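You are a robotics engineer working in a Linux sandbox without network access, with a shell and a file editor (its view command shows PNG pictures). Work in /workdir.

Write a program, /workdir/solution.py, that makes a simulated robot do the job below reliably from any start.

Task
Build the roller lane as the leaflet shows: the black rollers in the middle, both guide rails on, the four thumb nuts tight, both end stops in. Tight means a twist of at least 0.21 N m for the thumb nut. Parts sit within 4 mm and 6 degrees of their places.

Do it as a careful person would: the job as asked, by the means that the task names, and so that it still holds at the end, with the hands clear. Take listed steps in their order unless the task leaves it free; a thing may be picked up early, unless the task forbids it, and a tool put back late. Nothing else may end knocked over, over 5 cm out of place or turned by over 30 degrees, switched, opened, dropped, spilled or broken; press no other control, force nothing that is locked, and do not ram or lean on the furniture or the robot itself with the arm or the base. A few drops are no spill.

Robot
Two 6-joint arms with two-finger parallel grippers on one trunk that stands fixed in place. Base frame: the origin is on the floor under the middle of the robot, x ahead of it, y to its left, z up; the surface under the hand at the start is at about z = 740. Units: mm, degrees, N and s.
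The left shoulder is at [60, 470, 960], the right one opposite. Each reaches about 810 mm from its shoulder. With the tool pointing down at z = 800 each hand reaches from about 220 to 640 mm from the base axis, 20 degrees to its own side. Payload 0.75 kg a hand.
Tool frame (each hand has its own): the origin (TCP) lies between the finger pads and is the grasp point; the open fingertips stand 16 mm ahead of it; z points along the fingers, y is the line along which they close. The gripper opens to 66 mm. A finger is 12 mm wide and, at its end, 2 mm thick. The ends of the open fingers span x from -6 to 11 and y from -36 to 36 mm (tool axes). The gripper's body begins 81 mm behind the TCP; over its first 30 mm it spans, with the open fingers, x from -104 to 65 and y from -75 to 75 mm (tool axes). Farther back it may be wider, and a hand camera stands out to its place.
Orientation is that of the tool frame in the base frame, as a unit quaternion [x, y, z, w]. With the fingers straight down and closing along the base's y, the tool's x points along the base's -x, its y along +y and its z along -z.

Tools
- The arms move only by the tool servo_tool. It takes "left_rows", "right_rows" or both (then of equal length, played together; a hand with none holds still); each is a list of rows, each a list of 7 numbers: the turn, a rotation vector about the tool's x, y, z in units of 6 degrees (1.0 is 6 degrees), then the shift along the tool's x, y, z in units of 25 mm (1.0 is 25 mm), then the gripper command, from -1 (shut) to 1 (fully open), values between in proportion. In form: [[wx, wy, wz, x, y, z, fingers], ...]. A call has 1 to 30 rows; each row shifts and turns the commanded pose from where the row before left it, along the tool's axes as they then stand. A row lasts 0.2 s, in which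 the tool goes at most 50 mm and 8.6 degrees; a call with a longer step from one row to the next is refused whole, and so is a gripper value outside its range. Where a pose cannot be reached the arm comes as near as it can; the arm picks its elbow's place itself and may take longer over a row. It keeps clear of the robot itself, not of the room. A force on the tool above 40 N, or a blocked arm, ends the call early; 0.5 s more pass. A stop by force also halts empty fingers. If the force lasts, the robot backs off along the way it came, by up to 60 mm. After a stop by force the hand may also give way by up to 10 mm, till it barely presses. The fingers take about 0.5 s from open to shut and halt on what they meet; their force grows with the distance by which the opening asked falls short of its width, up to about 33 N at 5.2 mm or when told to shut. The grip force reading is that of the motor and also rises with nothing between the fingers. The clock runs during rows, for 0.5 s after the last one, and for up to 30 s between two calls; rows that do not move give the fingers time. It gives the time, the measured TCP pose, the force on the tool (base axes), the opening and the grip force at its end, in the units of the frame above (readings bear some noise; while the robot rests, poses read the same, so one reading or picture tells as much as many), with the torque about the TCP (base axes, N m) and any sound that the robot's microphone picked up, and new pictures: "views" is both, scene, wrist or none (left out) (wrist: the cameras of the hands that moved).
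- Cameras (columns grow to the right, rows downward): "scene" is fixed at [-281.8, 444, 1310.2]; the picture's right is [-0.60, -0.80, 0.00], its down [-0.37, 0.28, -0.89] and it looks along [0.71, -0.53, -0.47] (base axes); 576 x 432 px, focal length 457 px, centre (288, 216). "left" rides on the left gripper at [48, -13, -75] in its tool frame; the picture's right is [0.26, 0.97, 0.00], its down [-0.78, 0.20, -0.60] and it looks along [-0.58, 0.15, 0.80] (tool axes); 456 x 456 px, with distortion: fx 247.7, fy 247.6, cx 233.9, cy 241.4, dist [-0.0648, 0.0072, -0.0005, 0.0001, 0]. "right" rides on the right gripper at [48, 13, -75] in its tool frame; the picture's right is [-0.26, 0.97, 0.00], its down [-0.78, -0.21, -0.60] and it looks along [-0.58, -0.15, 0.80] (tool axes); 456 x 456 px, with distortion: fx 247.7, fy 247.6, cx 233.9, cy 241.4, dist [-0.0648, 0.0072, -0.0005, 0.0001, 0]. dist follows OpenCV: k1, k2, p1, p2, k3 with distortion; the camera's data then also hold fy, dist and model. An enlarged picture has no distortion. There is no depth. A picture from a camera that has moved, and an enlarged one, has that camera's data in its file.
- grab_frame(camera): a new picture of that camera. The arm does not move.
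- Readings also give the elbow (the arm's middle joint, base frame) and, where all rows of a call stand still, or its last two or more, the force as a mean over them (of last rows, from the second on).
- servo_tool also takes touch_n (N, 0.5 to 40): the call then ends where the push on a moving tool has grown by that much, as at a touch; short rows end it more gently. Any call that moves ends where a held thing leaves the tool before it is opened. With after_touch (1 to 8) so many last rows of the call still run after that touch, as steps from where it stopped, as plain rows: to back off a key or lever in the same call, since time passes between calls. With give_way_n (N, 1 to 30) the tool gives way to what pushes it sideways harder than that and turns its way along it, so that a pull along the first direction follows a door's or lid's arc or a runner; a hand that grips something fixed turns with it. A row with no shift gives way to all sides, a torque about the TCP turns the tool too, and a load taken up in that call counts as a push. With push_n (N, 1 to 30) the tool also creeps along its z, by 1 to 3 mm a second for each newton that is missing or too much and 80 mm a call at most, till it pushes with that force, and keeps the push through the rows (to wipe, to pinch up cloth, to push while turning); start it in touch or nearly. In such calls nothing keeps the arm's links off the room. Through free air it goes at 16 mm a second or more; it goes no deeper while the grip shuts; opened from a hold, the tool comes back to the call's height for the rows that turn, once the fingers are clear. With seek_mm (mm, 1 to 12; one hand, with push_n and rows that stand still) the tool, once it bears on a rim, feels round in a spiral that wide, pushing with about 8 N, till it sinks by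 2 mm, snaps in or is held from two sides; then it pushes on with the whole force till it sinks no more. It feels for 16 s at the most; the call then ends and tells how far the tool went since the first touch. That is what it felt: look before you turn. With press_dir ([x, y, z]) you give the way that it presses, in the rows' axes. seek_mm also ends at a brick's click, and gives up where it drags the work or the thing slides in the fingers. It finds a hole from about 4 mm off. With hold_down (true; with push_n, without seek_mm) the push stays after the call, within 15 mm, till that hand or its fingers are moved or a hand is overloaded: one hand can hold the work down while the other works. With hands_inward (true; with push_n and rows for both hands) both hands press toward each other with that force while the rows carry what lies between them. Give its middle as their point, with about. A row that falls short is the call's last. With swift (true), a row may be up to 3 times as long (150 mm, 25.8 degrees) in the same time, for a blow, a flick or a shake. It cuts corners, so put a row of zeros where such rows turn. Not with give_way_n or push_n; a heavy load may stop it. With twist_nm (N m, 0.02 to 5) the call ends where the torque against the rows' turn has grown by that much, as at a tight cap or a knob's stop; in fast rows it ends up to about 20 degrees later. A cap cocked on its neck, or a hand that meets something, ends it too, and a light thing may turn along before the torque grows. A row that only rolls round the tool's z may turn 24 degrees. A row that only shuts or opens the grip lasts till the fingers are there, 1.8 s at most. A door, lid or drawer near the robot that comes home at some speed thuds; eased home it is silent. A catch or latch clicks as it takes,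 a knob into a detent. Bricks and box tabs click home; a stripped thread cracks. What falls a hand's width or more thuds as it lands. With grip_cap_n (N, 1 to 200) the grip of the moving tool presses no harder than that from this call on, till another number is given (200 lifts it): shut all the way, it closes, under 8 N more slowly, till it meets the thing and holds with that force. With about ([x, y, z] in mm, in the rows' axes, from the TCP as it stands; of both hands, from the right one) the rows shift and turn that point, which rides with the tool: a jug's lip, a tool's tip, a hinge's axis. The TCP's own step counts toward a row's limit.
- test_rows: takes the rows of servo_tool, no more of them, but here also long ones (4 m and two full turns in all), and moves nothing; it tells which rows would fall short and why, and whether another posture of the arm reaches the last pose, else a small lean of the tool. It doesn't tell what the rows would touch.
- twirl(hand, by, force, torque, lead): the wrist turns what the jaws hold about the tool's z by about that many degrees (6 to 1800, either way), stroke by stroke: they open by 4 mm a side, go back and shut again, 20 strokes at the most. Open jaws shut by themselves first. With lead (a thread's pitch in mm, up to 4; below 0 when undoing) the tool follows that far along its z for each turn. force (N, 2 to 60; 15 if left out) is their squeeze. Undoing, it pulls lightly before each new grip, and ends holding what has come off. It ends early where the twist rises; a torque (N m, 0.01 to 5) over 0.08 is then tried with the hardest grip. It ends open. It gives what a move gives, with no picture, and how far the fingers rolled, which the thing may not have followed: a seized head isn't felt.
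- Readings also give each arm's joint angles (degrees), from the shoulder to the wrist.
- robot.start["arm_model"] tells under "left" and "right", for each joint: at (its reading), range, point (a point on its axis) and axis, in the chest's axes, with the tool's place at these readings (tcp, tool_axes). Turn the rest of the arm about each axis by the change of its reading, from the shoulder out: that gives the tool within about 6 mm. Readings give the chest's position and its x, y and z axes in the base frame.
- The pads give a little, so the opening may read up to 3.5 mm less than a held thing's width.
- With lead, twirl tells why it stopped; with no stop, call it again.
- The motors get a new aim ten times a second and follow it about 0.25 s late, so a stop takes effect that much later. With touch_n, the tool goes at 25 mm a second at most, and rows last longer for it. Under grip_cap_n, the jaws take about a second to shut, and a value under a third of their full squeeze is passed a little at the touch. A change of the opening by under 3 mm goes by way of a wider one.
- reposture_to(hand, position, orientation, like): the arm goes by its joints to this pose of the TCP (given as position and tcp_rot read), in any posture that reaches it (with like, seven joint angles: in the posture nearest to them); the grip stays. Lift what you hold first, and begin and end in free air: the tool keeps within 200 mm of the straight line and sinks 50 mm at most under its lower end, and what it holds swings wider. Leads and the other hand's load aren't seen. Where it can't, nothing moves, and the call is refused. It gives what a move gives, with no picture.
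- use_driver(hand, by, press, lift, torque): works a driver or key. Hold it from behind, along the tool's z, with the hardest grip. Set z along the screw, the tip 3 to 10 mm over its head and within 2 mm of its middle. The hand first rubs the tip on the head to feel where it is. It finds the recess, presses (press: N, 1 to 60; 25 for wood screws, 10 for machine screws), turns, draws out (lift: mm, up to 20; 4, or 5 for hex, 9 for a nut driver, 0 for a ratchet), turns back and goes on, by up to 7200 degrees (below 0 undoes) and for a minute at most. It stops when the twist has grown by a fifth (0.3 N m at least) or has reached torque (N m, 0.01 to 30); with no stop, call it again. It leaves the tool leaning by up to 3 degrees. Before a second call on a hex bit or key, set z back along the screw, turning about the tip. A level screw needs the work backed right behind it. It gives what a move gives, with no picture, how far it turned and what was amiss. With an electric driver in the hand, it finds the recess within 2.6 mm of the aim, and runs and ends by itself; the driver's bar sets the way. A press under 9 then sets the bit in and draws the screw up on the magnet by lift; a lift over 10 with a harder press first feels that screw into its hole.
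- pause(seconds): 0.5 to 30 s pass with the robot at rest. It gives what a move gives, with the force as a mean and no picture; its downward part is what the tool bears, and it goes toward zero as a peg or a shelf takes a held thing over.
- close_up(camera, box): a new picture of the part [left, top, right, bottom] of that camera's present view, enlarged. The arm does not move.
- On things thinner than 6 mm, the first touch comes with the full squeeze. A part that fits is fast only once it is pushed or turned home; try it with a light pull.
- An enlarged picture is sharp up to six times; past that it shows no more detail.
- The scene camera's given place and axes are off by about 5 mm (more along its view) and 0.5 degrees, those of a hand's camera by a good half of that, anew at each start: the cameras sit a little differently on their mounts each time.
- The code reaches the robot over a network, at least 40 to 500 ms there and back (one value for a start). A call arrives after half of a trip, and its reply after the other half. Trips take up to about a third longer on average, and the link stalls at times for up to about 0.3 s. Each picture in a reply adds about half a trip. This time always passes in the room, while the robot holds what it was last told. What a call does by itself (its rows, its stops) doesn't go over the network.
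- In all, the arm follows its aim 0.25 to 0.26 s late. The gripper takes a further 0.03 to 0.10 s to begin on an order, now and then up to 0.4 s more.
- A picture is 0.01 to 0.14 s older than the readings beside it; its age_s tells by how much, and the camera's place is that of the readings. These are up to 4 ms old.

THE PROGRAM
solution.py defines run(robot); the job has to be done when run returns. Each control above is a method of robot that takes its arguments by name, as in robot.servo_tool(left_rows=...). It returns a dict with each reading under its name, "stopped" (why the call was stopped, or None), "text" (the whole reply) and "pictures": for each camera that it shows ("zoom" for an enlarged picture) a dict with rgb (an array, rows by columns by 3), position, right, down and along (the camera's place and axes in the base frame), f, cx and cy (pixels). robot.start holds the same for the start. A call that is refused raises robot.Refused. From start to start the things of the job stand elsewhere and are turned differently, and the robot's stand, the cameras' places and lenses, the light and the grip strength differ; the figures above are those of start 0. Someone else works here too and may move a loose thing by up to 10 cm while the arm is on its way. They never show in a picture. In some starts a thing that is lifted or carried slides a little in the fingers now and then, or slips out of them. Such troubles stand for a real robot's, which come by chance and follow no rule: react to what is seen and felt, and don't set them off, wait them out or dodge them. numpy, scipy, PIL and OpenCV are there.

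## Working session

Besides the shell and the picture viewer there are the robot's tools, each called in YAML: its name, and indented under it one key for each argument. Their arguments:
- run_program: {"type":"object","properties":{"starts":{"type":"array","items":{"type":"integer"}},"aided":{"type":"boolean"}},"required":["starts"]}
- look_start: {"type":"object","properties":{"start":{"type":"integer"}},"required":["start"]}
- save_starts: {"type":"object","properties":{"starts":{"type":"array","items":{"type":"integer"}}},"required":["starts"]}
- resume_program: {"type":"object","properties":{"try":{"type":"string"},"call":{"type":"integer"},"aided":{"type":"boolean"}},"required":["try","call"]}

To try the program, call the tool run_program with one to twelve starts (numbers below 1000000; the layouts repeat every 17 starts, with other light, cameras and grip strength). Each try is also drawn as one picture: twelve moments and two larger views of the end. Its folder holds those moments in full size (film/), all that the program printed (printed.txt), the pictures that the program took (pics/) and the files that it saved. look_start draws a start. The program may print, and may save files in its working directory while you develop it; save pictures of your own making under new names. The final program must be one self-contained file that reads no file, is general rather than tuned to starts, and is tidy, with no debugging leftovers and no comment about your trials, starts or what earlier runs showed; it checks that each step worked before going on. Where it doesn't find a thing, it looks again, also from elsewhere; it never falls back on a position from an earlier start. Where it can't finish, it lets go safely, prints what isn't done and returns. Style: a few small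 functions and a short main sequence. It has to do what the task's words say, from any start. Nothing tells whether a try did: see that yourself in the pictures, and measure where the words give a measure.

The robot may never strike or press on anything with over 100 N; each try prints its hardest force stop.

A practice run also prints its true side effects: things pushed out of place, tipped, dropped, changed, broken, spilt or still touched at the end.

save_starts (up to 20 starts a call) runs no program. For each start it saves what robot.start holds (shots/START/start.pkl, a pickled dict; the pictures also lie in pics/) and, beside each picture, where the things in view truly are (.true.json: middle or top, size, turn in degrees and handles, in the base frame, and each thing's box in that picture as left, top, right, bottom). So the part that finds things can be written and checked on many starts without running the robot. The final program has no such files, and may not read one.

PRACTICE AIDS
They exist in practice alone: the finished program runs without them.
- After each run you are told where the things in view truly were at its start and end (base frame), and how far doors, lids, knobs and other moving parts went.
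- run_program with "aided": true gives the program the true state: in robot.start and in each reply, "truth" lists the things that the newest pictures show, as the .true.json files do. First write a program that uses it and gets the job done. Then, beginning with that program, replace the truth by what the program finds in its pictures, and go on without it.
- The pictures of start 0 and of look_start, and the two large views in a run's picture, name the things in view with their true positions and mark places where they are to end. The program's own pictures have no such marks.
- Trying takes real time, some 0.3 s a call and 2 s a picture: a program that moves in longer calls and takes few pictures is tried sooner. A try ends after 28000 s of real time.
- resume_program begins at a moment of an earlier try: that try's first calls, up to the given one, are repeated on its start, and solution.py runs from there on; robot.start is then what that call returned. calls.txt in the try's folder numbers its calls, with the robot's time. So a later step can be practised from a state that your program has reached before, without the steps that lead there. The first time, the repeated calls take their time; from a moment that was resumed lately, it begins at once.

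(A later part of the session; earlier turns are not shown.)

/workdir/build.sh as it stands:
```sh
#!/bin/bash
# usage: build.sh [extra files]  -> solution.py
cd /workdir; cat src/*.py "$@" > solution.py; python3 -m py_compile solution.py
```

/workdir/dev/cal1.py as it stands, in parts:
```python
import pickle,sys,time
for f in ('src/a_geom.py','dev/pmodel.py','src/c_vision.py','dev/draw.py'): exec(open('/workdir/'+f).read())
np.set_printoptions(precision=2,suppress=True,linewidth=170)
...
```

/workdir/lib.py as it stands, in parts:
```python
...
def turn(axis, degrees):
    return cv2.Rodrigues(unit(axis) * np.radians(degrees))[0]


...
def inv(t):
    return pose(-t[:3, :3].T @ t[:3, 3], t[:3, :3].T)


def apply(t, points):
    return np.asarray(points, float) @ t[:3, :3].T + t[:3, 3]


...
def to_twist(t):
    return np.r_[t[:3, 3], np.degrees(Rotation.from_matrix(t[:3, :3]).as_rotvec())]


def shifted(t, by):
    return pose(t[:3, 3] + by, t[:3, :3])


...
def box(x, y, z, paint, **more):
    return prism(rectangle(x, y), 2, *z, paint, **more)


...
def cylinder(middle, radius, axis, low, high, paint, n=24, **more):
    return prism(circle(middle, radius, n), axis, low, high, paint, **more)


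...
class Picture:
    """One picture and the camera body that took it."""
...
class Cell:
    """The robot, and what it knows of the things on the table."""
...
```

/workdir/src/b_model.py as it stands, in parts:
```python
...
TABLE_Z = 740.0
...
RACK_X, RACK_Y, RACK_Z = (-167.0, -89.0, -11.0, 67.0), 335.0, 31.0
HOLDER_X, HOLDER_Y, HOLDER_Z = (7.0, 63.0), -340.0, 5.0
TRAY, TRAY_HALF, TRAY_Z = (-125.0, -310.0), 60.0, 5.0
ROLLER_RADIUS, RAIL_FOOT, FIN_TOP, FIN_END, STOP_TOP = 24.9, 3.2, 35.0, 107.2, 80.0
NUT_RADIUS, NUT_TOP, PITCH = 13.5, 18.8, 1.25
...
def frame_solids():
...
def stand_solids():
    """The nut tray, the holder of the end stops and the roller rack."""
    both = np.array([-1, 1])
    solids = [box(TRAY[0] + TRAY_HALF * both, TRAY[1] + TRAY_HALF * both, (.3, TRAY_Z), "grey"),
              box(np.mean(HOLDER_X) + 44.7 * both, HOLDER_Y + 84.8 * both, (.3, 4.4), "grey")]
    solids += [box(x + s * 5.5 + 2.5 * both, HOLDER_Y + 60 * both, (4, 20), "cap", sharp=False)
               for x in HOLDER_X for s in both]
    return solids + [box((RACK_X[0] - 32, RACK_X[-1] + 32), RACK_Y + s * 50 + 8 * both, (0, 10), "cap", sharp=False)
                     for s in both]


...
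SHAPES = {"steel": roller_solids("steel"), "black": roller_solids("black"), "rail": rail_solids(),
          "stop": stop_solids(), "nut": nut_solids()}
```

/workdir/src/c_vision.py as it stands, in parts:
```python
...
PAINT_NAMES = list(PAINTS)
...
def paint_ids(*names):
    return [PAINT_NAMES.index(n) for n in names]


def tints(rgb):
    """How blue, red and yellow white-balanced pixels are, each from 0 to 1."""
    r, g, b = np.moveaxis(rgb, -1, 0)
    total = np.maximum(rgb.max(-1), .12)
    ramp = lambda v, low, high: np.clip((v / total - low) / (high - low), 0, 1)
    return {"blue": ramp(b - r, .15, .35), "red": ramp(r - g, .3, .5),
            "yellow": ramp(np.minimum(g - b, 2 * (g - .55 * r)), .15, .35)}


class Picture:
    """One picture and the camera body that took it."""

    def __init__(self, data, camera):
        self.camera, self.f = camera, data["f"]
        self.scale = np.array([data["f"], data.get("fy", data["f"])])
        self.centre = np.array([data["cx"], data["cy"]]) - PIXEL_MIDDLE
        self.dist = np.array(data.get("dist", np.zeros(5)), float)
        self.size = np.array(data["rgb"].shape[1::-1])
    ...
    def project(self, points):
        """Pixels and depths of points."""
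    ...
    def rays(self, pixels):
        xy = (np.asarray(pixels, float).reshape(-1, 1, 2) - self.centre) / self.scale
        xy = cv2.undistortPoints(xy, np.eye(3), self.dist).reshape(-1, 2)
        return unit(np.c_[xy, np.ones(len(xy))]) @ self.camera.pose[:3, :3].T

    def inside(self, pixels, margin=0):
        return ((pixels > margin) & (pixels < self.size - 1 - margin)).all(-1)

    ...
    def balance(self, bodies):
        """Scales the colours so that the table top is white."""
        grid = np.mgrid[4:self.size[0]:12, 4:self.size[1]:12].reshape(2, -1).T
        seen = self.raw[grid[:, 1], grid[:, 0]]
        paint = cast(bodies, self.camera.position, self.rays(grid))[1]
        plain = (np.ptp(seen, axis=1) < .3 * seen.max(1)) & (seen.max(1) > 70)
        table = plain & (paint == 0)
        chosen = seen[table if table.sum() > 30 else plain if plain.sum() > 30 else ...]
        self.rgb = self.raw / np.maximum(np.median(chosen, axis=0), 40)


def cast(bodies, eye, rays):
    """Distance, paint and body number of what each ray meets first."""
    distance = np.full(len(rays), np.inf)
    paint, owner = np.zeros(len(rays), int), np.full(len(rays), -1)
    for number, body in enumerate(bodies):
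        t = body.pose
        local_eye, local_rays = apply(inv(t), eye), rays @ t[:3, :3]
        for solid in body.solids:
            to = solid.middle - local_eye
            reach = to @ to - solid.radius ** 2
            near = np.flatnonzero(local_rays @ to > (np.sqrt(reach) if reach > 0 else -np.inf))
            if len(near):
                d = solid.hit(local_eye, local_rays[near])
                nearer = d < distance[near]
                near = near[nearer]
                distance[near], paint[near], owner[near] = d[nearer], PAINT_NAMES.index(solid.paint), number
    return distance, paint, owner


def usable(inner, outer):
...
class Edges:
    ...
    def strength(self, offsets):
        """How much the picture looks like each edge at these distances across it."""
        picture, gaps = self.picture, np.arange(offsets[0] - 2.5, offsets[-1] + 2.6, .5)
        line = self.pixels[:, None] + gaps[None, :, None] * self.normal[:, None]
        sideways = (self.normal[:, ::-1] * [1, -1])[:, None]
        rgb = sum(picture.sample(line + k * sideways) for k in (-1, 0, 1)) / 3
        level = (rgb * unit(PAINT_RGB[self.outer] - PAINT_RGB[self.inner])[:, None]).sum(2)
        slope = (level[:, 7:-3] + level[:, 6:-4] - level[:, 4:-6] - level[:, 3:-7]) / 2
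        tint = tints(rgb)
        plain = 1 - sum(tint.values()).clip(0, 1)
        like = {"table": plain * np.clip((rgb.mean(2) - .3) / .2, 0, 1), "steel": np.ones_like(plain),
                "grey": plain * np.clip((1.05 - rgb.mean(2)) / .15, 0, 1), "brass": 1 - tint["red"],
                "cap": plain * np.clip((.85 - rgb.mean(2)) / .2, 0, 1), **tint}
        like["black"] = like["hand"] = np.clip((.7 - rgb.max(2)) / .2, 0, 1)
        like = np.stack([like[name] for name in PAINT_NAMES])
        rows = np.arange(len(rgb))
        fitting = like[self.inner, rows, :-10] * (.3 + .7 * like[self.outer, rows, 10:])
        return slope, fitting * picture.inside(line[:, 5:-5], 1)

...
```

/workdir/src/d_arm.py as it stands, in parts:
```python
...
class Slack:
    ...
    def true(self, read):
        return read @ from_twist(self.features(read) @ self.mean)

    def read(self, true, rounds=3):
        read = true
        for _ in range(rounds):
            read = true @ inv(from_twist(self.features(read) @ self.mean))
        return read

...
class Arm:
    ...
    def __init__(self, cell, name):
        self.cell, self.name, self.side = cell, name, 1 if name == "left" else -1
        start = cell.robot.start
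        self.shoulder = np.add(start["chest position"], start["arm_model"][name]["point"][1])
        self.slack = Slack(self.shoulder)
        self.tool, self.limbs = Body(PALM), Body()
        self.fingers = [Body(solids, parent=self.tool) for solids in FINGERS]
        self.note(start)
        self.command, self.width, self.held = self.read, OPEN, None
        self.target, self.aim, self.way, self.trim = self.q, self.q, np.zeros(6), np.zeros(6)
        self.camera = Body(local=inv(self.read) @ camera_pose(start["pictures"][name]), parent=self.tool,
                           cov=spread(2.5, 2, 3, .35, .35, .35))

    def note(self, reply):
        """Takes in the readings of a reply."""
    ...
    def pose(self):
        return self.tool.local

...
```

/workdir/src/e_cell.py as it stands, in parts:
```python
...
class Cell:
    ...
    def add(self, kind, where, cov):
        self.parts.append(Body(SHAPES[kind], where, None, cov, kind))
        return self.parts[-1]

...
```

```bash
cd /workdir && sed -n '1,/RAILS DONE/p' runs/015_start8/trace.txt | cut -c1-170; ls runs/015_start8 start0/pics; cat start0/pics/000_scene.json | head -30
```

```text
travel right 2 14 0.00
travel left 2 8 0.00
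travel left 2 12 0.00
travel left 2 15 0.00
travel right 2 15 0.00
travel right 2 13 0.00
travel right 2 15 0.00
travel right 2 23 0.00
gripped rail [-1.08  0.29  0.26  0.19  0.03  0.14] 5.20
travel right 3 20 0.00
travel left 2 18 0.00
in hand [-0.95  0.06  0.76  0.03 -0.31  0.06] sd [0.23 0.27 0.44 0.47 0.17 0.08] [[0.96 110] [0.84 136] [0.02 2]]
   down 31.5 h 35.4 lag 0.6 stalls 0 [-1.75 -0.35 -0.8  -0.35] [11.6  5.  -3.4]
   down 29.0 h 34.5 lag 2.1 stalls 0 [-2.28  0.73 -1.95  0.73] [-8.8 -4.2 -0.7]
   down 26.5 h 29.8 lag 3.6 stalls 0 [0.31 0.8  0.19 0.8 ] [-17.7  -8.5  -1.8]
   down 24.0 h 24.9 lag 3.3 stalls 0 [-0.52 -0.09 -0.2  -0.09] [ 6.1  2.5 -0.2]
   down 21.5 h 19.2 lag 0.9 stalls 0 [0.48 0.09 0.73 0.09] [ 2.9  1.1 -1.6]
   down 19.0 h 20.2 lag 0.9 stalls 0 [-0.16 -0.03  0.09 -0.02] [-18.2  -7.4  -1.4]
   down 16.5 h 20.4 lag 0.9 stalls 0 [-0.53 -0.42  1.39 -0.42] [-7.1 -3.2  1.1]
   down 14.0 h 19.3 lag 0.9 stalls 0 [-0.98 -0.7   0.24 -0.7 ] [-3.8 -1.8  0.2]
   down 12.4 h 14.0 lag 0.9 stalls 0 [-0.27 -0.16 -0.01 -0.16] [-19.3  -7.5   0.3]
   down 9.9 h 11.6 lag 0.9 stalls 0 [-0.79 -0.33  0.08 -0.33] [-17.8  -8.9  -0.3]
   down 7.4 h 11.1 lag 0.9 stalls 0 [-1.06 -0.65 -1.26 -0.65] [4.2 2.9 0. ]
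   down 4.9 h 11.1 lag 0.9 stalls 0 [-1.58 -0.85 -1.65 -0.85] [3.8 1.3 0.7]
   down 4.3 h 10.8 lag 0.9 stalls 1 [-1.59 -0.99 -1.46 -0.99] [3.5 1.3 0.5]
   down 4.0 h 4.5 lag 0.9 stalls 0 [-0.89  0.63 -1.92  0.64] [ 9.1  3.7 -0.2]
   down 1.5 h 3.8 lag 0.9 stalls 0 [-0.86 -0.64 -2.55 -0.61] [15.   4.8  5.3]
   down -1.0 h 3.8 lag 0.9 stalls 0 [-0.86 -0.64 -2.55 -0.61] [8.7 2.3 3.7]
   down -3.0 h 4.0 lag 0.9 stalls 1 [-0.98 -0.71 -2.99 -0.68] [-8.1 -4.3  3.5]
   down -2.9 h 3.7 lag 0.9 stalls 2 [-1.25 -1.63 -0.8  -1.62] [3.1 0.9 0.8]
   down -3.2 h 3.6 lag 0.9 stalls 3 [-0.79 -1.28 -1.98 -1.27] [-11.1  -5.9   2.3]
   down -3.2 h 3.8 lag 0.9 stalls 4 [-1.16 -1.25 -3.21 -1.22] [ 1.9 -1.   5.3]
   down -3.0 h 3.3 lag 0.9 stalls 5 [-1.25 -0.04 -2.56 -0.04] [-18.   -9.    1.1]
travel left 2 18 0.00
travel right 2 21 0.00
travel left 2 26 0.00
gripped rail [ 0.94 -0.86  0.18  0.15 -0.15 -0.02] 5.30
travel left 3 13 0.00
travel right 4 41 0.00
in hand [-1.56  0.05 -3.72 -0.64 -0.18  0.  ] sd [0.59 0.21 0.32 0.1  0.18 0.1 ] [[1.00 145] [0.86 96] [0.01 2]]
   down 31.5 h 34.4 lag 0.7 stalls 0 [-2.04  1.29 -1.77  1.28] [ 12.9 -13.8  -1.4]
   down 29.0 h 31.1 lag 2.2 stalls 0 [-0.92  0.56 -1.08  0.56] [ 15.4 -14.1  -2.2]
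   down 26.5 h 30.8 lag 2.1 stalls 0 [ 0.47 -0.19  0.46 -0.19] [-10.4   9.2  -3.3]
   down 24.0 h 28.1 lag 3.6 stalls 0 [ 0.62 -0.78  0.74 -0.78] [-10.2  10.5  -1.9]
   down 21.5 h 25.5 lag 4.1 stalls 0 [ 0.89 -0.76  1.21 -0.77] [-10.1  10.9  -1.6]
   down 21.5 h 25.7 lag 4.0 stalls 0 [-1.17  1.25 -1.05  1.25] [ 1.4 -2.1  1.2]
   down 21.5 h 22.3 lag 4.2 stalls 0 [ 0.31 -0.71  1.26 -0.72] [-6.6  4.8 -2.3]
   down 21.5 h 22.7 lag 4.2 stalls 0 [-0.6   0.92 -0.97  0.92] [ 5.  -5.2  0.1]
   down 21.5 h 22.1 lag 1.3 stalls 0 [ 0.6  -0.66  1.25 -0.66] [-12.4  11.8  -3.3]
   down 21.5 h 22.4 lag 1.3 stalls 0 [ 0.08 -0.17 -0.67 -0.17] [-4.9  5.1 -1. ]
   down 19.0 h 20.0 lag 1.3 stalls 0 [-0.89  0.25 -1.89  0.25] [ 8.2 -5.6  2.2]
   down 16.5 h 19.9 lag 1.3 stalls 0 [-0.89  0.25 -1.88  0.24] [-3.6  4.7  0.1]
   down 14.0 h 18.3 lag 1.3 stalls 0 [-1.37 -0.09 -1.38 -0.09] [ 7.1 -3.9  3.5]
   down 11.5 h 16.2 lag 1.3 stalls 0 [-1.81 -0.32 -1.69 -0.32] [ 6.7 -4.5  3.8]
   down 9.0 h 16.0 lag 1.3 stalls 1 [-1.54 -0.27 -2.17 -0.27] [ 4.7 -2.   5.2]
   down 8.7 h 12.2 lag 1.3 stalls 0 [-1.38 -1.13 -3.51 -1.14] [-6.8  8.5 -0.5]
   down 6.2 h 12.1 lag 1.3 stalls 0 [-1.19 -1.04 -3.32 -1.05] [-0.7  1.7  2.1]
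   down 4.9 h 12.1 lag 1.3 stalls 1 [-1.37 -1.03 -3.51 -1.04] [-6.5  7.1  3. ]
   down 4.8 h 10.9 lag 1.3 stalls 0 [-1.84 -1.1  -3.87 -1.1 ] [-0.8  3.2  5.5]
   down 3.6 h 11.0 lag 1.3 stalls 1 [-1.74 -1.2  -3.76 -1.21] [-11.4  12.7   0.1]
   down 3.7 h 10.9 lag 1.3 stalls 2 [-2.17 -1.04 -4.19 -1.05] [-1.6  3.7  5.2]
   down 3.6 h 10.9 lag 1.3 stalls 3 [-0.98 -1.21 -3.01 -1.21] [-9.1 10.9  1.3]
   down 3.6 h 10.7 lag 1.3 stalls 4 [-1.58 -1.17 -3.96 -1.18] [-0.5  3.5  5.6]
   down 3.5 h 10.9 lag 1.3 stalls 5 [-0.48 -1.01 -2.9  -1.02] [ 8.4 -5.5  9. ]
   down 3.6 h 10.7 lag 1.3 stalls 6 [-1.04 -1.11 -3.83 -1.12] [-0.6  2.   6.8]
   down 3.4 h 10.6 lag 1.3 stalls 7 [-2.04 -0.84 -6.58 -0.87] [1.8 0.4 5.1]
   down 3.3 h 10.4 lag 1.3 stalls 8 [-2.28 -0.81 -5.14 -0.83] [ 9.7 -6.9  9.8]
   down 3.2 h 10.4 lag 1.3 stalls 9 [-1.98 -0.57 -6.58 -0.6 ] [3.5 0.9 5.5]
travel right 4 41 0.00
travel left 2 21 0.00
RAILS DONE 110
runs/015_start8:
calls.txt
film
film.png
pics
printed.txt
sheet0.png
sheet1.png
solution.py
trace.txt

start0/pics:
000_left.json
000_left.png
000_right.json
000_right.png
000_scene.json
000_scene.png
{"position": [-281.8, 444.0, 1310.2], "right": [-0.596, -0.803, 0.0], "down": [-0.3736, 0.2772, -0.8852], "along": [0.7108, -0.5276, -0.4652], "f": 457.1, "cx": 288.0, "cy": 216.0, "age_s": 0.075}
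```

View /workdir/start0/pics/000_scene.png

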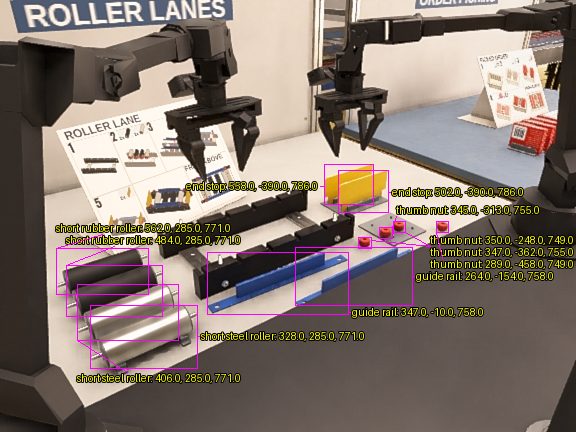

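```bash
cd /workdir && cat dev/lay.py mont.py; ls runs; ls runs/015_start1/pics | head -20; python3 - <<'E'
import json
d=json.load(open('shots/0/pics/000_scene.true.json'))
for t in d['things']: print(t)
E
grep -n "close_up\|grab_frame" runs/00[1-6]*/calls.txt | head -40
```

```text
import json,numpy as np
np.set_printoptions(precision=0,suppress=True,linewidth=200)
for s in range(17):
    T={}
    for c in ('scene','left','right'):
        for t in json.load(open(f'/workdir/shots/{s}/pics/000_{c}.true.json'))['things']:
            T[(t['name'],tuple(t['centre']))]=t
    T=list(T.values())
    r1=min((t for t in T if 'roller' in t['name']),key=lambda t:t['centre'][0])['centre']; C=np.array([r1[0]+167,r1[1]-335,740])
    out=f"{s} C{C[:2]}"
    for t in T:
        c=np.array(t['centre'])-C
        if 'roller' in t['name'] or 'stop' in t['name']: continue
        if 'nut' in t['name']: out+=f" n{c}"+(f"t{t['tilt']}" if t.get('tilt') else '')
        elif 'rail' in t['name']: out+=f" r{c[:2]}y{t['yaw']:.0f}"
        else:
            a=np.radians(t['yaw']); u=np.array([np.cos(a),np.sin(a)]); v=np.array([-u[1],u[0]])
            if t['size'][0]>400: out+=f"\n     {t['name']} front {c[:2]+u*t['size'][0]/2-v*t['size'][1]/2} {c[:2]-u*t['size'][0]/2-v*t['size'][1]/2}"
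            elif np.linalg.norm(c[:2])<700: out+=f" [{t['name']} {c} {t['size']}]"
    print(out)
import sys
from PIL import Image, ImageDraw
def mont(out, files, cols=2, scale=1.0, label=True):
    ims=[Image.open(f).convert('RGB') for f in files]
    if scale!=1: ims=[i.resize((int(i.width*scale),int(i.height*scale)),Image.LANCZOS) for i in ims]
    w=max(i.width for i in ims); h=max(i.height for i in ims)
    rows=(len(ims)+cols-1)//cols
    W=Image.new('RGB',(w*cols,h*rows))
    for j,im in enumerate(ims):
        if label: ImageDraw.Draw(im).text((3,3),files[j].split('/')[-1],fill=(255,0,255))
        W.paste(im,((j%cols)*w,(j//cols)*h))
    W.save(out)
if __name__=='__main__':
    mont(sys.argv[1], sys.argv[4:], int(sys.argv[2]), float(sys.argv[3]))
002_start1
003_start6
004_start7
005_start6
006_start11
006_start12
006_start9
007_start1
007_start3
008_start1
008_start3
009_start11
009_start4
009_start7
009_start9
010_start1
011_start0
012_start0
013_start0
014_start0
014_start1
014_start13
014_start8
015_start1
015_start8
000_left.json
000_left.png
000_right.json
000_right.png
000_scene.json
000_scene.png
005_left.json
005_left.png
009_left.json
009_left.png
015_right.json
015_right.png
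019_right.json
019_right.png
025_right.json
025_right.png
038_right.json
038_right.png
039_left.json
039_left.png
{'name': 'short steel roller', 'centre': [328.0, 285.0, 771.0], 'size': [49.0, 49.0, 182.0], 'yaw': -180.0, 'tilt': 90, 'foot_top_z': [746.0, 795.0], 'box': [90, 305, 197, 368]}
{'name': 'short rubber roller', 'centre': [484.0, 285.0, 771.0], 'size': [49.0, 49.0, 182.0], 'yaw': -180.0, 'tilt': 90, 'foot_top_z': [746.0, 795.0], 'box': [66, 265, 162, 316]}
{'name': 'short rubber roller', 'centre': [562.0, 285.0, 771.0], 'size': [49.0, 49.0, 182.0], 'yaw': -180.0, 'tilt': 90, 'foot_top_z': [746.0, 795.0], 'box': [56, 248, 148, 294]}
{'name': 'short steel roller', 'centre': [406.0, 285.0, 771.0], 'size': [49.0, 49.0, 182.0], 'yaw': -180.0, 'tilt': 90, 'foot_top_z': [746.0, 795.0], 'box': [77, 284, 178, 340]}
{'name': 'guide rail', 'centre': [264.0, -154.0, 758.0], 'size': [330.0, 24.0, 36.0], 'yaw': -90.0, 'tilt': 0, 'foot_top_z': [740.0, 776.0], 'box': [295, 247, 412, 305]}
{'name': 'guide rail', 'centre': [347.0, -10.0, 758.0], 'size': [330.0, 24.0, 36.0], 'yaw': -93.0, 'tilt': 0, 'foot_top_z': [740.0, 776.0], 'box': [207, 252, 348, 314]}
{'name': 'end stop', 'centre': [502.0, -390.0, 786.0], 'size': [4.0, 178.0, 83.0], 'yaw': 0.0, 'tilt': 0, 'foot_top_z': [745.0, 828.0], 'box': [338, 170, 388, 212]}
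{'name': 'end stop', 'centre': [558.0, -390.0, 786.0], 'size': [4.0, 178.0, 83.0], 'yaw': 0.0, 'tilt': 0, 'foot_top_z': [745.0, 828.0], 'box': [324, 164, 373, 204]}
{'name': 'thumb nut', 'centre': [350.0, -248.0, 749.0], 'size': [28.0, 28.0, 19.0], 'yaw': 61.0, 'tilt': 0, 'foot_top_z': [740.0, 759.0], 'box': [358, 237, 371, 248]}
{'name': 'thumb nut', 'centre': [345.0, -313.0, 755.0], 'size': [28.0, 28.0, 19.0], 'yaw': -93.0, 'tilt': 0, 'foot_top_z': [746.0, 765.0], 'box': [379, 227, 392, 238]}
{'name': 'thumb nut', 'centre': [347.0, -362.0, 755.0], 'size': [28.0, 28.0, 19.0], 'yaw': -176.0, 'tilt': 0, 'foot_top_z': [746.0, 765.0], 'box': [393, 221, 405, 232]}
{'name': 'thumb nut', 'centre': [289.0, -458.0, 749.0], 'size': [28.0, 28.0, 19.0], 'yaw': -155.0, 'tilt': 0, 'foot_top_z': [740.0, 759.0], 'box': [436, 221, 448, 232]}
runs/003_start6/calls.txt:1:1 0.2 s close_up
runs/003_start6/calls.txt:2:2 0.8 s close_up
runs/003_start6/calls.txt:3:3 1.4 s close_up
runs/003_start6/calls.txt:4:4 2.0 s close_up
runs/003_start6/calls.txt:5:5 2.6 s close_up
runs/003_start6/calls.txt:6:6 3.3 s close_up
runs/003_start6/calls.txt:7:7 3.9 s close_up
runs/003_start6/calls.txt:8:8 4.6 s close_up
runs/003_start6/calls.txt:9:9 5.2 s close_up
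runs/003_start6/calls.txt:10:10 5.8 s close_up
runs/003_start6/calls.txt:11:11 6.5 s close_up
runs/004_start7/calls.txt:17:17 17.1 s grab_frame
runs/004_start7/calls.txt:19:19 19.0 s grab_frame
runs/004_start7/calls.txt:21:21 23.1 s grab_frame
runs/004_start7/calls.txt:23:23 24.5 s grab_frame
runs/004_start7/calls.txt:25:25 27.0 s grab_frame
runs/004_start7/calls.txt:27:27 29.5 s grab_frame
runs/004_start7/calls.txt:30:30 34.1 s grab_frame
runs/004_start7/calls.txt:32:32 37.7 s grab_frame
runs/004_start7/calls.txt:34:34 39.1 s grab_frame
runs/004_start7/calls.txt:36:36 41.6 s grab_frame
runs/004_start7/calls.txt:38:38 44.1 s grab_frame
runs/005_start6/calls.txt:3:3 5.0 s close_up
runs/005_start6/calls.txt:4:4 5.5 s close_up
runs/005_start6/calls.txt:5:5 5.9 s grab_frame
runs/005_start6/calls.txt:7:7 10.2 s close_up
runs/005_start6/calls.txt:8:8 10.6 s close_up
runs/005_start6/calls.txt:9:9 11.0 s grab_frame
runs/005_start6/calls.txt:11:11 13.2 s close_up
runs/005_start6/calls.txt:12:12 13.6 s close_up
runs/005_start6/calls.txt:13:13 14.1 s grab_frame
runs/005_start6/calls.txt:15:15 20.9 s close_up
runs/005_start6/calls.txt:16:16 21.3 s close_up
runs/005_start6/calls.txt:17:17 21.7 s grab_frame
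runs/005_start6/calls.txt:21:21 29.4 s grab_frame
runs/005_start6/calls.txt:24:24 32.8 s grab_frame
runs/005_start6/calls.txt:27:27 36.2 s grab_frame
runs/005_start6/calls.txt:30:30 39.6 s grab_frame
runs/005_start6/calls.txt:33:33 43.1 s grab_frame
runs/005_start6/calls.txt:36:36 46.4 s grab_frame
```

```bash
cd /workdir && ls runs/004_start7/pics runs/005_start6/pics | grep png | tr '\n' ' '; python3 mont.py /tmp/m.png 3 0.8 $(ls runs/004_start7/pics/0[1-3]*_right.png | head -6)
```

```text
000_left.png 000_right.png 000_scene.png 020_left.png 022_left.png 025_left.png 027_left.png 029_left.png 032_left.png 035_right.png 038_right.png 040_right.png 042_right.png 045_right.png 000_left.png 000_right.png 000_scene.png 003_zoom.png 005_zoom.png 006_right.png 008_zoom.png 009_zoom.png 011_right.png 013_zoom.png 014_zoom.png 015_right.png 018_zoom.png 019_zoom.png 020_right.png 025_right.png 028_right.png 032_right.png 035_right.png 039_right.png 042_right.png 043_zoom.png 
```

View /tmp/m.png

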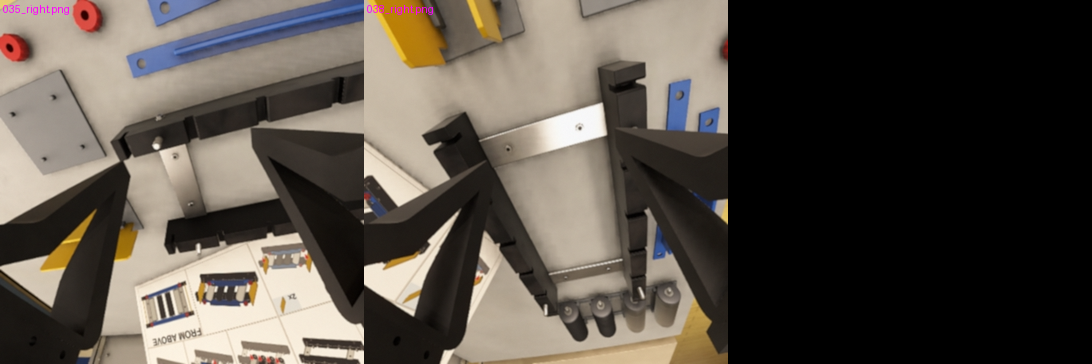

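```bash
cd /workdir && python3 mont.py /tmp/m.png 4 0.7 runs/004_start7/pics/04[025]_right.png runs/005_start6/pics/0{20,25,28,32,35}_right.png
```

```text
(no output)
```

View /tmp/m.png

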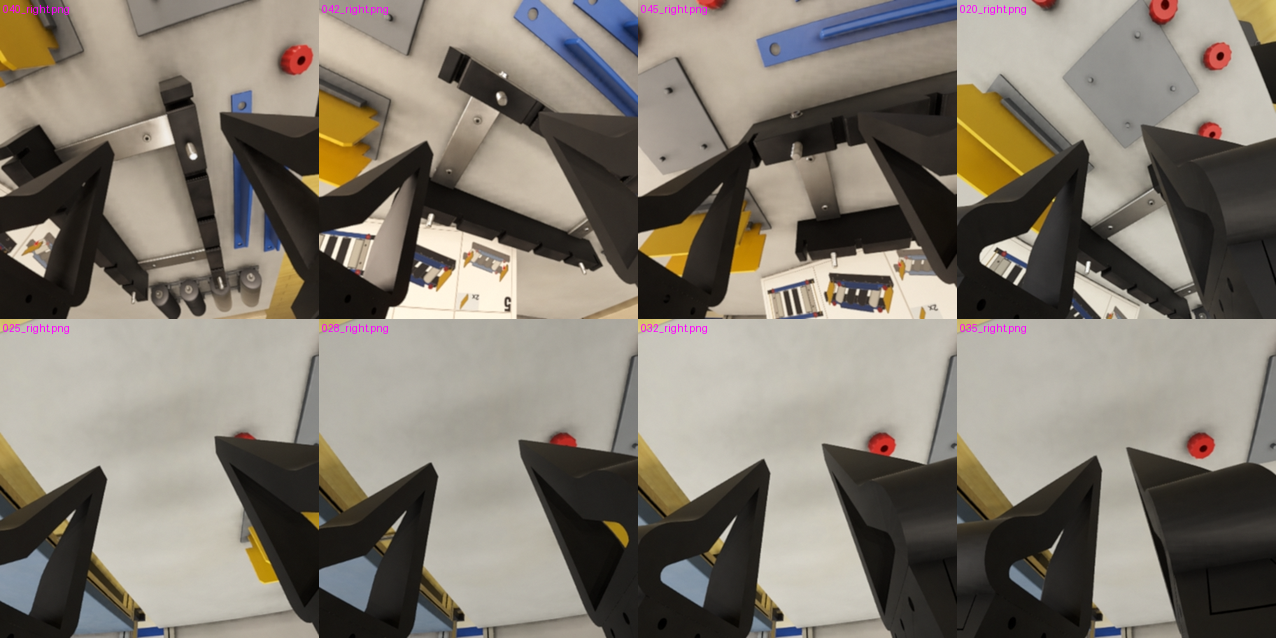

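```bash
cd /workdir && python3 - <<'E'
import re
p='src/b_model.py'; s=open(p).read()
s=s.replace("ROLLER_RADIUS, RAIL_FOOT, FIN_TOP, FIN_END, STOP_TOP = 24.9, 3.2, 35.0, 107.2, 80.0","ROLLER_RADIUS, RAIL_FOOT, FIN_TOP, FIN_END, STOP_TOP = 24.9, 4.0, 35.6, 107.2, 82.5")
s=s.replace('''    return solids + [box((RACK_X''','''    solids += [cylinder(np.add(TRAY, (x, y)), 2.5, 2, TRAY_Z, 15, "grey", 6, sharp=False) for x in 36 * both for y in 36 * both]
    return solids + [box((RACK_X''')
open(p,'w').write(s)

p='src/c_vision.py'; s=open(p).read()
a=s.index('def tints(rgb):'); b=s.index('class Picture:')
s=s[:a]+'''def likeness(rgb):
    """How much white-balanced pixels look like each paint, from 0 to 1."""
    r, g, b = np.moveaxis(rgb, -1, 0)
    most, mean = np.maximum(rgb.max(-1), .12), rgb.mean(-1)
    ramp = lambda value, none, full: np.clip((value - none) / (full - none), 0, 1)
    like = {"blue": ramp((b - r) / most, .15, .35), "red": ramp((r - g) / most, .3, .5),
            "yellow": ramp(np.minimum(g - b, 2 * (g - .55 * r)) / most, .15, .35)}
    plain, dark = 1 - sum(like.values()).clip(0, 1), ramp(most, .7, .5)
    like.update(table=plain * ramp(mean, .3, .5), grey=plain * ramp(mean, 1.05, .9), cap=plain * ramp(mean, .85, .65),
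                steel=np.ones_like(plain), brass=1 - like["red"], black=dark, hand=dark)
    return np.stack([like[name] for name in PAINT_NAMES])


'''+s[b:]
a=s.index('        tint = tints(rgb)'); b=s.index('        rows = np.arange(len(rgb))')
s=s[:a]+'        like, rows = likeness(rgb), np.arange(len(rgb))\n'+s[b:].split('\n',1)[1]
s=s.replace('''        self.rgb = self.raw / np.maximum(np.median(chosen, axis=0), 40)
''','''        self.rgb = self.raw / np.maximum(np.median(chosen, axis=0), 40)

    def expect(self, bodies):
        """Notes what the known things hide, and which colours they do not account for."""
        bodies = [b for b in bodies if b is not self.camera.parent]
        if self.rgb is None:
            self.balance(bodies)
        grid = np.mgrid[1:self.size[1] + 2:3, 1:self.size[0] + 2:3]
        distance, paint, _ = cast(bodies, self.camera.position, self.rays(grid[::-1].reshape(2, -1).T))
        full = lambda a: a.reshape(grid.shape[1:]).repeat(3, 0).repeat(3, 1)[:self.size[1], :self.size[0]]
        self.distance, paint = full(distance), full(paint)
        self.vote = 2 * likeness(self.rgb) - 1
        for number in np.unique(paint[paint > 0]):
            self.vote[number][cv2.dilate(np.uint8(paint == number), np.ones((5, 5))) > 0] *= 0

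    def support(self, points, paints):
        """For points that should have these paints: 1 if they are seen so, -1 if not, 0 if hidden."""
        pixels, depth = self.project(points)
        column, row = np.moveaxis(pixels.round().clip(0, self.size - 1).astype(int), -1, 0)
        free = self.distance[row, column] > np.linalg.norm(points - self.camera.position, axis=-1) - 6
        return self.vote[paints, row, column] * (free & self.inside(pixels) & (depth > 15))
''')
s+='''

def probes(solids, each=3.0):
    """Points inside the telling solids of a shape, and their paints."""
    dice, points, paints = np.random.default_rng(0), [], []
    for solid in solids:
        if solid.sharp and solid.paint != "steel":
            n = int(each * solid.radius ** .5) + 1
            a, b = solid.corners[dice.integers(len(solid.corners), size=(2, n))] - solid.middle
            points += list(solid.middle + .88 * (a + (b - a) * dice.random((n, 1))))
            paints += paint_ids(solid.paint) * n
    return np.array(points), np.array(paints)


def backing(pictures, probe, poses):
    """How well each picture bears out a thing in each pose, from -1 to 1."""
    points = probe[0] @ np.swapaxes(poses[:, :3, :3], 1, 2) + poses[:, None, :3, 3]
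    return np.array([p.support(points, probe[1]).mean(1) for p in pictures])


def hunt(pictures, probe, poses, jump):
    """The pose, among these or some jumps (mm, degrees) from the best of them, that the pictures bear out most."""
    dice, poses = np.random.default_rng(0), np.array(poses)
    for scale in (1, .7, .5, .3, .2, .1):
        best = poses[np.argsort(-backing(pictures, probe, poses).sum(0), kind="stable")[:8]]
        poses = best[np.arange(400) % len(best)]
        jumps = dice.normal(size=(400, 6)) * jump * scale * (np.arange(400) >= len(best))[:, None]
        poses[:, :3, 3] += jumps[:, :3]
        poses[:, :3, :3] = Rotation.from_rotvec(jumps[:, 3:], degrees=True).as_matrix() @ poses[:, :3, :3]
    return poses[backing(pictures, probe, poses).sum(0).argmax()]
'''
open(p,'w').write(s)
E
python3 dev/lay.py | grep -v leaflet | grep -v front | cut -c1-200
```

```text
0 C[495. -50.] r[-231. -104.]y-90 r[-148.   40.]y-93 n[-145. -198.    9.] n[-150. -263.   15.] n[-148. -312.   15.] n[-206. -408.    9.]
1 C[595. -50.] r[-212.   10.]y-93 r[-142.  -24.]y-87 n[-211. -378.    9.] n[-194. -473.    9.] n[-222. -219.    9.] n[-141. -231.    9.]
2 C[ 545. -100.] r[-234.   13.]y-91 r[-147.  -48.]y-89 n[-227. -368.    9.] n[-141. -292.   15.] n[ -69. -408.    9.] n[-239. -239.    9.]
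3 C[595. -50.] r[-220.   41.]y-88 r[-157.   10.]y-90 n[-168. -379.   10.]t3 n[-208. -437.    9.] n[-228. -343.    9.] n[-224. -179.    9.]
4 C[545. -50.] r[-221.   37.]y-86 r[-143.   40.]y-89 n[-199. -171.    9.] n[-100. -456.    9.] n[-236. -328.    9.] n[-130. -303.   15.]
5 C[ 495. -100.] r[-214.  -41.]y-86 r[-140.  -10.]y-93 n[-117. -223.    9.] n[-229. -249.    9.] n[-114. -322.   15.] n[-141. -415.    9.]
6 C[495.  50.] r[-211.   42.]y97 r[-145.   25.]y-91 n[-199. -347.   10.]t3 n[-174. -198.    9.] n[-222. -273.    9.] n[-116. -437.    9.]
7 C[495.   0.] r[-213.   40.]y-87 r[-159.   -3.]y-92 n[-147. -497.    9.] n[-222. -188.    9.] n[-222. -367.    9.] n[-225. -285.    9.]
8 C[545.   0.] r[-221.  -85.]y95 r[-158.  -27.]y-90 n[ -84. -490.    9.] n[-130. -322.   15.] n[ -56. -427.    9.] n[ -31. -203.    9.]
9 C[495. -50.] r[-216.   53.]y-87 r[-158.   40.]y-93 n[-149. -278.   16.]t4 n[-187. -194.    9.] n[-227. -316.    9.] n[-234. -260.    9.]
10 C[545.  50.] r[-224.   -9.]y-88 r[-151.   34.]y-93 n[-185. -228.    9.] n[-190. -435.    9.] n[-134. -421.    9.] n[27.  5.  9.]
11 C[495. -50.] r[-217.   15.]y-92 r[-154.    6.]y-87 n[-114. -472.    9.] n[-133. -308.   15.] n[-218. -316.    9.] n[-200. -203.    9.]
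12 C[445.   0.] r[-209.    5.]y-86 r[-147.   39.]y-90 n[-164. -201.    9.] n[ 16. -27.   9.] n[ -99. -435.    9.] n[ -47. -210.    9.]
13 C[595.  50.] r[-215.   40.]y-80 r[-132.   53.]y89 n[-183. -455.    9.] n[-147. -214.    9.] n[-209. -209.    9.] n[-1. 19.  9.]
14 C[445. 100.] r[-223. -104.]y-93 r[-144.   15.]y94 n[-114. -321.   15.] n[-126. -412.    9.] n[-148. -202.    9.] n[-236. -323.    9.]
15 C[445.   0.] r[-224.   53.]y90 r[-167.    9.]y-92 n[-140. -208.    9.] n[ 36. -81.   9.] n[-146. -465.    9.] n[-126. -311.   15.]
16 C[445.   0.] r[-231.  -46.]y-90 r[-176.   10.]y-94 n[-221. -379.    9.] n[-101. -299.   15.] n[-183. -196.    9.] n[-155. -312.   15.]
```

```bash
cd /workdir && python3 - <<'E'
p='src/b_model.py'; s=open(p).read()
s+='''COUNTS = {"rail": 2, "nut": 4, "stop": 2, "black": 2, "steel": 2}
ALONG = turn(Z, 90)
RACK = [pose([x, RACK_Y, RACK_Z], ALONG) for x in RACK_X]
HOLDER = [pose([x, HOLDER_Y, HOLDER_Z], ALONG) for x in HOLDER_X]
# The ways in which each part can lie on a flat surface, the usual one first.
RESTS = {"rail": [pose(), pose(12.6 * Z, turn(X, 106.7))], "stop": [pose(2 * Z, turn(X, 90))],
         "nut": [pose(), pose(NUT_RADIUS * Z, turn(X, 90)), pose(NUT_TOP * Z, turn(X, 180))],
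         "black": [pose(ROLLER_RADIUS * Z)], "steel": [pose(ROLLER_RADIUS * Z)]}
'''
open(p,'w').write(s)
E
cat > src/e_find.py <<'E'


# ---------------------------------------------------------------- finding things

PROBES = {kind: probes(solids) for kind, solids in SHAPES.items()}


def station_probe():
    """Points on the frame, on the stops in their holder and on the table beside the frame."""
    sets = [probes(frame_solids(), 1.5)] + [(apply(t, PROBES["stop"][0]), PROBES["stop"][1]) for t in HOLDER]
    bare = [(x, y, 0) for x in (-90, -45, 0, 45, 90) for y in (-222, -100, -50, 0, 50, 100, 222) if abs(x) < 90 or abs(y) > 200]
    sets += [(bare, np.zeros(len(bare), int))] * 2
    return tuple(np.concatenate(column) for column in zip(*sets))


def find_station(cell, pictures):
    """Finds the frame roughly in all the pictures, and then more exactly in the first one."""
    for picture in pictures:
        picture.expect([b for arm in cell.arms for b in arm.bodies])
    grid = [pose([x, y, TABLE_Z], turn(Z, yaw)) for yaw in (0, -8, 8) for x in range(350, 720, 12) for y in range(-240, 241, 12)]
    cell.frame.local = hunt(pictures, station_probe(), grid, [6, 6, 0, 0, 0, 0])
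E
python3 - <<'E'
p='/workdir/src/d_arm.py'; s=open(p).read()
s=s.replace("        self.note(start)\n","        self.bodies = self.fingers + [self.tool, self.limbs]\n        self.note(start)\n")
open(p,'w').write(s)
E
./build.sh && cp solution.py lib.py && cat > dev/t_station.py <<'E'
import sys,pickle,json,time; sys.path.insert(0,'/workdir')
from lib import *
np.set_printoptions(precision=2,suppress=True,linewidth=170)
class R: pass
def load(n):
    r=R(); r.start=pickle.load(open(f'/workdir/shots/{n}/start.pkl','rb')); T={}
    for c in ('scene','left','right'):
        for t in json.load(open(f'/workdir/shots/{n}/pics/000_{c}.true.json'))['things']: T[(t['name'],tuple(t['centre']))]=t
    T=list(T.values()); r1=min((t for t in T if 'roller' in t['name']),key=lambda t:t['centre'][0])['centre']
    return r,T,np.array([r1[0]+167,r1[1]-335,740.])
if __name__=='__main__':
  for n in range(17):
    r,T,C=load(n); cell=Cell(r); t=time.time()
    pics=[Picture(r.start['pictures'][k],c) for k,c in (('scene',cell.scene_camera),('left',cell.left.camera),('right',cell.right.camera))]
    find_station(cell,pics); F=cell.frame.local; pr=station_probe()
    out=f"{n} {to_twist(inv(pose(C))@F)[[0,1,5]]} {backing(pics,pr,F[None])[:,0]} {time.time()-t:.1f}s"
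    for p in pics:
        G=hunt([p],pr,[shifted(F,[x,y,0]) for x in range(-60,61,6) for y in range(-60,61,6)],[4,4,0,0,0,1.5])
        out+=f" | {to_twist(inv(pose(C))@G)[[0,1,5]].round()} {backing([p],pr,G[None])[0,0]:.2f}"
    print(out)
E
python3 dev/t_station.py
```

```text
0 [-1.08  1.34  0.  ] [0.75 0.31 0.45] 2.1s | [-2. -4.  2.] 0.79 | [-9. -5. -4.] 0.37 | [ 2. -5.  1.] 0.54
1 [ 3.27 -0.05  0.  ] [0.66 0.21 0.39] 2.0s | [ 2. -0.  1.] 0.77 | [-2. -2.  0.] 0.27 | [  5. -31.  -1.] 0.49
2 [ 5.23 -0.78  0.  ] [0.26 0.18 0.45] 2.0s | [-7. 38.  1.] 0.48 | [ 6. -9.  2.] 0.27 | [19. -8. -2.] 0.57
3 [-2.81 -3.99  8.  ] [0.5  0.25 0.43] 2.0s | [-14.  -9.   2.] 0.77 | [-4. -7.  8.] 0.26 | [11. -8.  4.] 0.48
4 [4.98 3.19 0.  ] [0.54 0.16 0.4 ] 2.1s | [-7. 31.  1.] 0.63 | [  7. -24.   1.] 0.27 | [-5. 19.  7.] 0.60
5 [-5.18  2.19  0.  ] [0.74 0.33 0.26] 2.0s | [-13.   1.   2.] 0.79 | [-7. 13.  1.] 0.38 | [  2. -10.   0.] 0.50
6 [-0.04 -3.73  0.  ] [0.63 0.31 0.35] 2.1s | [ 8. 10.  0.] 0.76 | [3. 1. 2.] 0.37 | [  5. -20.  -2.] 0.48
7 [ 3.24 -6.87  0.  ] [0.8  0.19 0.39] 2.2s | [  2. -17.   0.] 0.84 | [-12.  14.  -1.] 0.42 | [-0. 21. -0.] 0.46
8 [-32.36  13.8    8.  ] [0.57 0.32 0.38] 2.1s | [-23.   2.   2.] 0.79 | [-33.  15.   7.] 0.33 | [-8.  1.  8.] 0.53
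9 [ 0.34 13.16  0.  ] [0.8  0.37 0.4 ] 2.1s | [ 1. -1. -0.] 0.85 | [-4.  9. -0.] 0.40 | [-4. 12. -3.] 0.55
10 [3.24 7.74 0.  ] [0.34 0.37 0.47] 2.1s | [-15. -24.   1.] 0.65 | [11. -5. -2.] 0.43 | [ 1. 11.  4.] 0.53
11 [ 6.12 -4.56  0.  ] [0.58 0.3  0.43] 2.3s | [  6. -13.   1.] 0.65 | [3. 6. 2.] 0.44 | [ 16. -12.  -3.] 0.52
12 [ -1.8  -20.43   0.  ] [0.7  0.19 0.37] 2.1s | [-8. -8.  1.] 0.74 | [ 7. 34. -1.] 0.27 | [ -4. -14.  -4.] 0.50
13 [-10.68  13.97   0.  ] [0.66 0.26 0.38] 2.1s | [-16.  -5.   3.] 0.81 | [-31.  16.  -2.] 0.29 | [-34.  -1.   4.] 0.46
14 [-6.52 -9.7   0.  ] [0.72 0.17 0.17] 2.2s | [-10. -21.   1.] 0.78 | [ 8.  6. -3.] 0.44 | [ 2. -1.  1.] 0.44
15 [1.51 9.06 0.  ] [0.71 0.17 0.29] 2.2s | [-1. 14.  1.] 0.74 | [19. 13.  2.] 0.34 | [ -1. -55.   1.] 0.43
16 [  3.71 -16.54   0.  ] [0.75 0.27 0.28] 2.3s | [  5. -13.   0.] 0.76 | [2. 6. 4.] 0.43 | [  5. -16.   4.] 0.51
```

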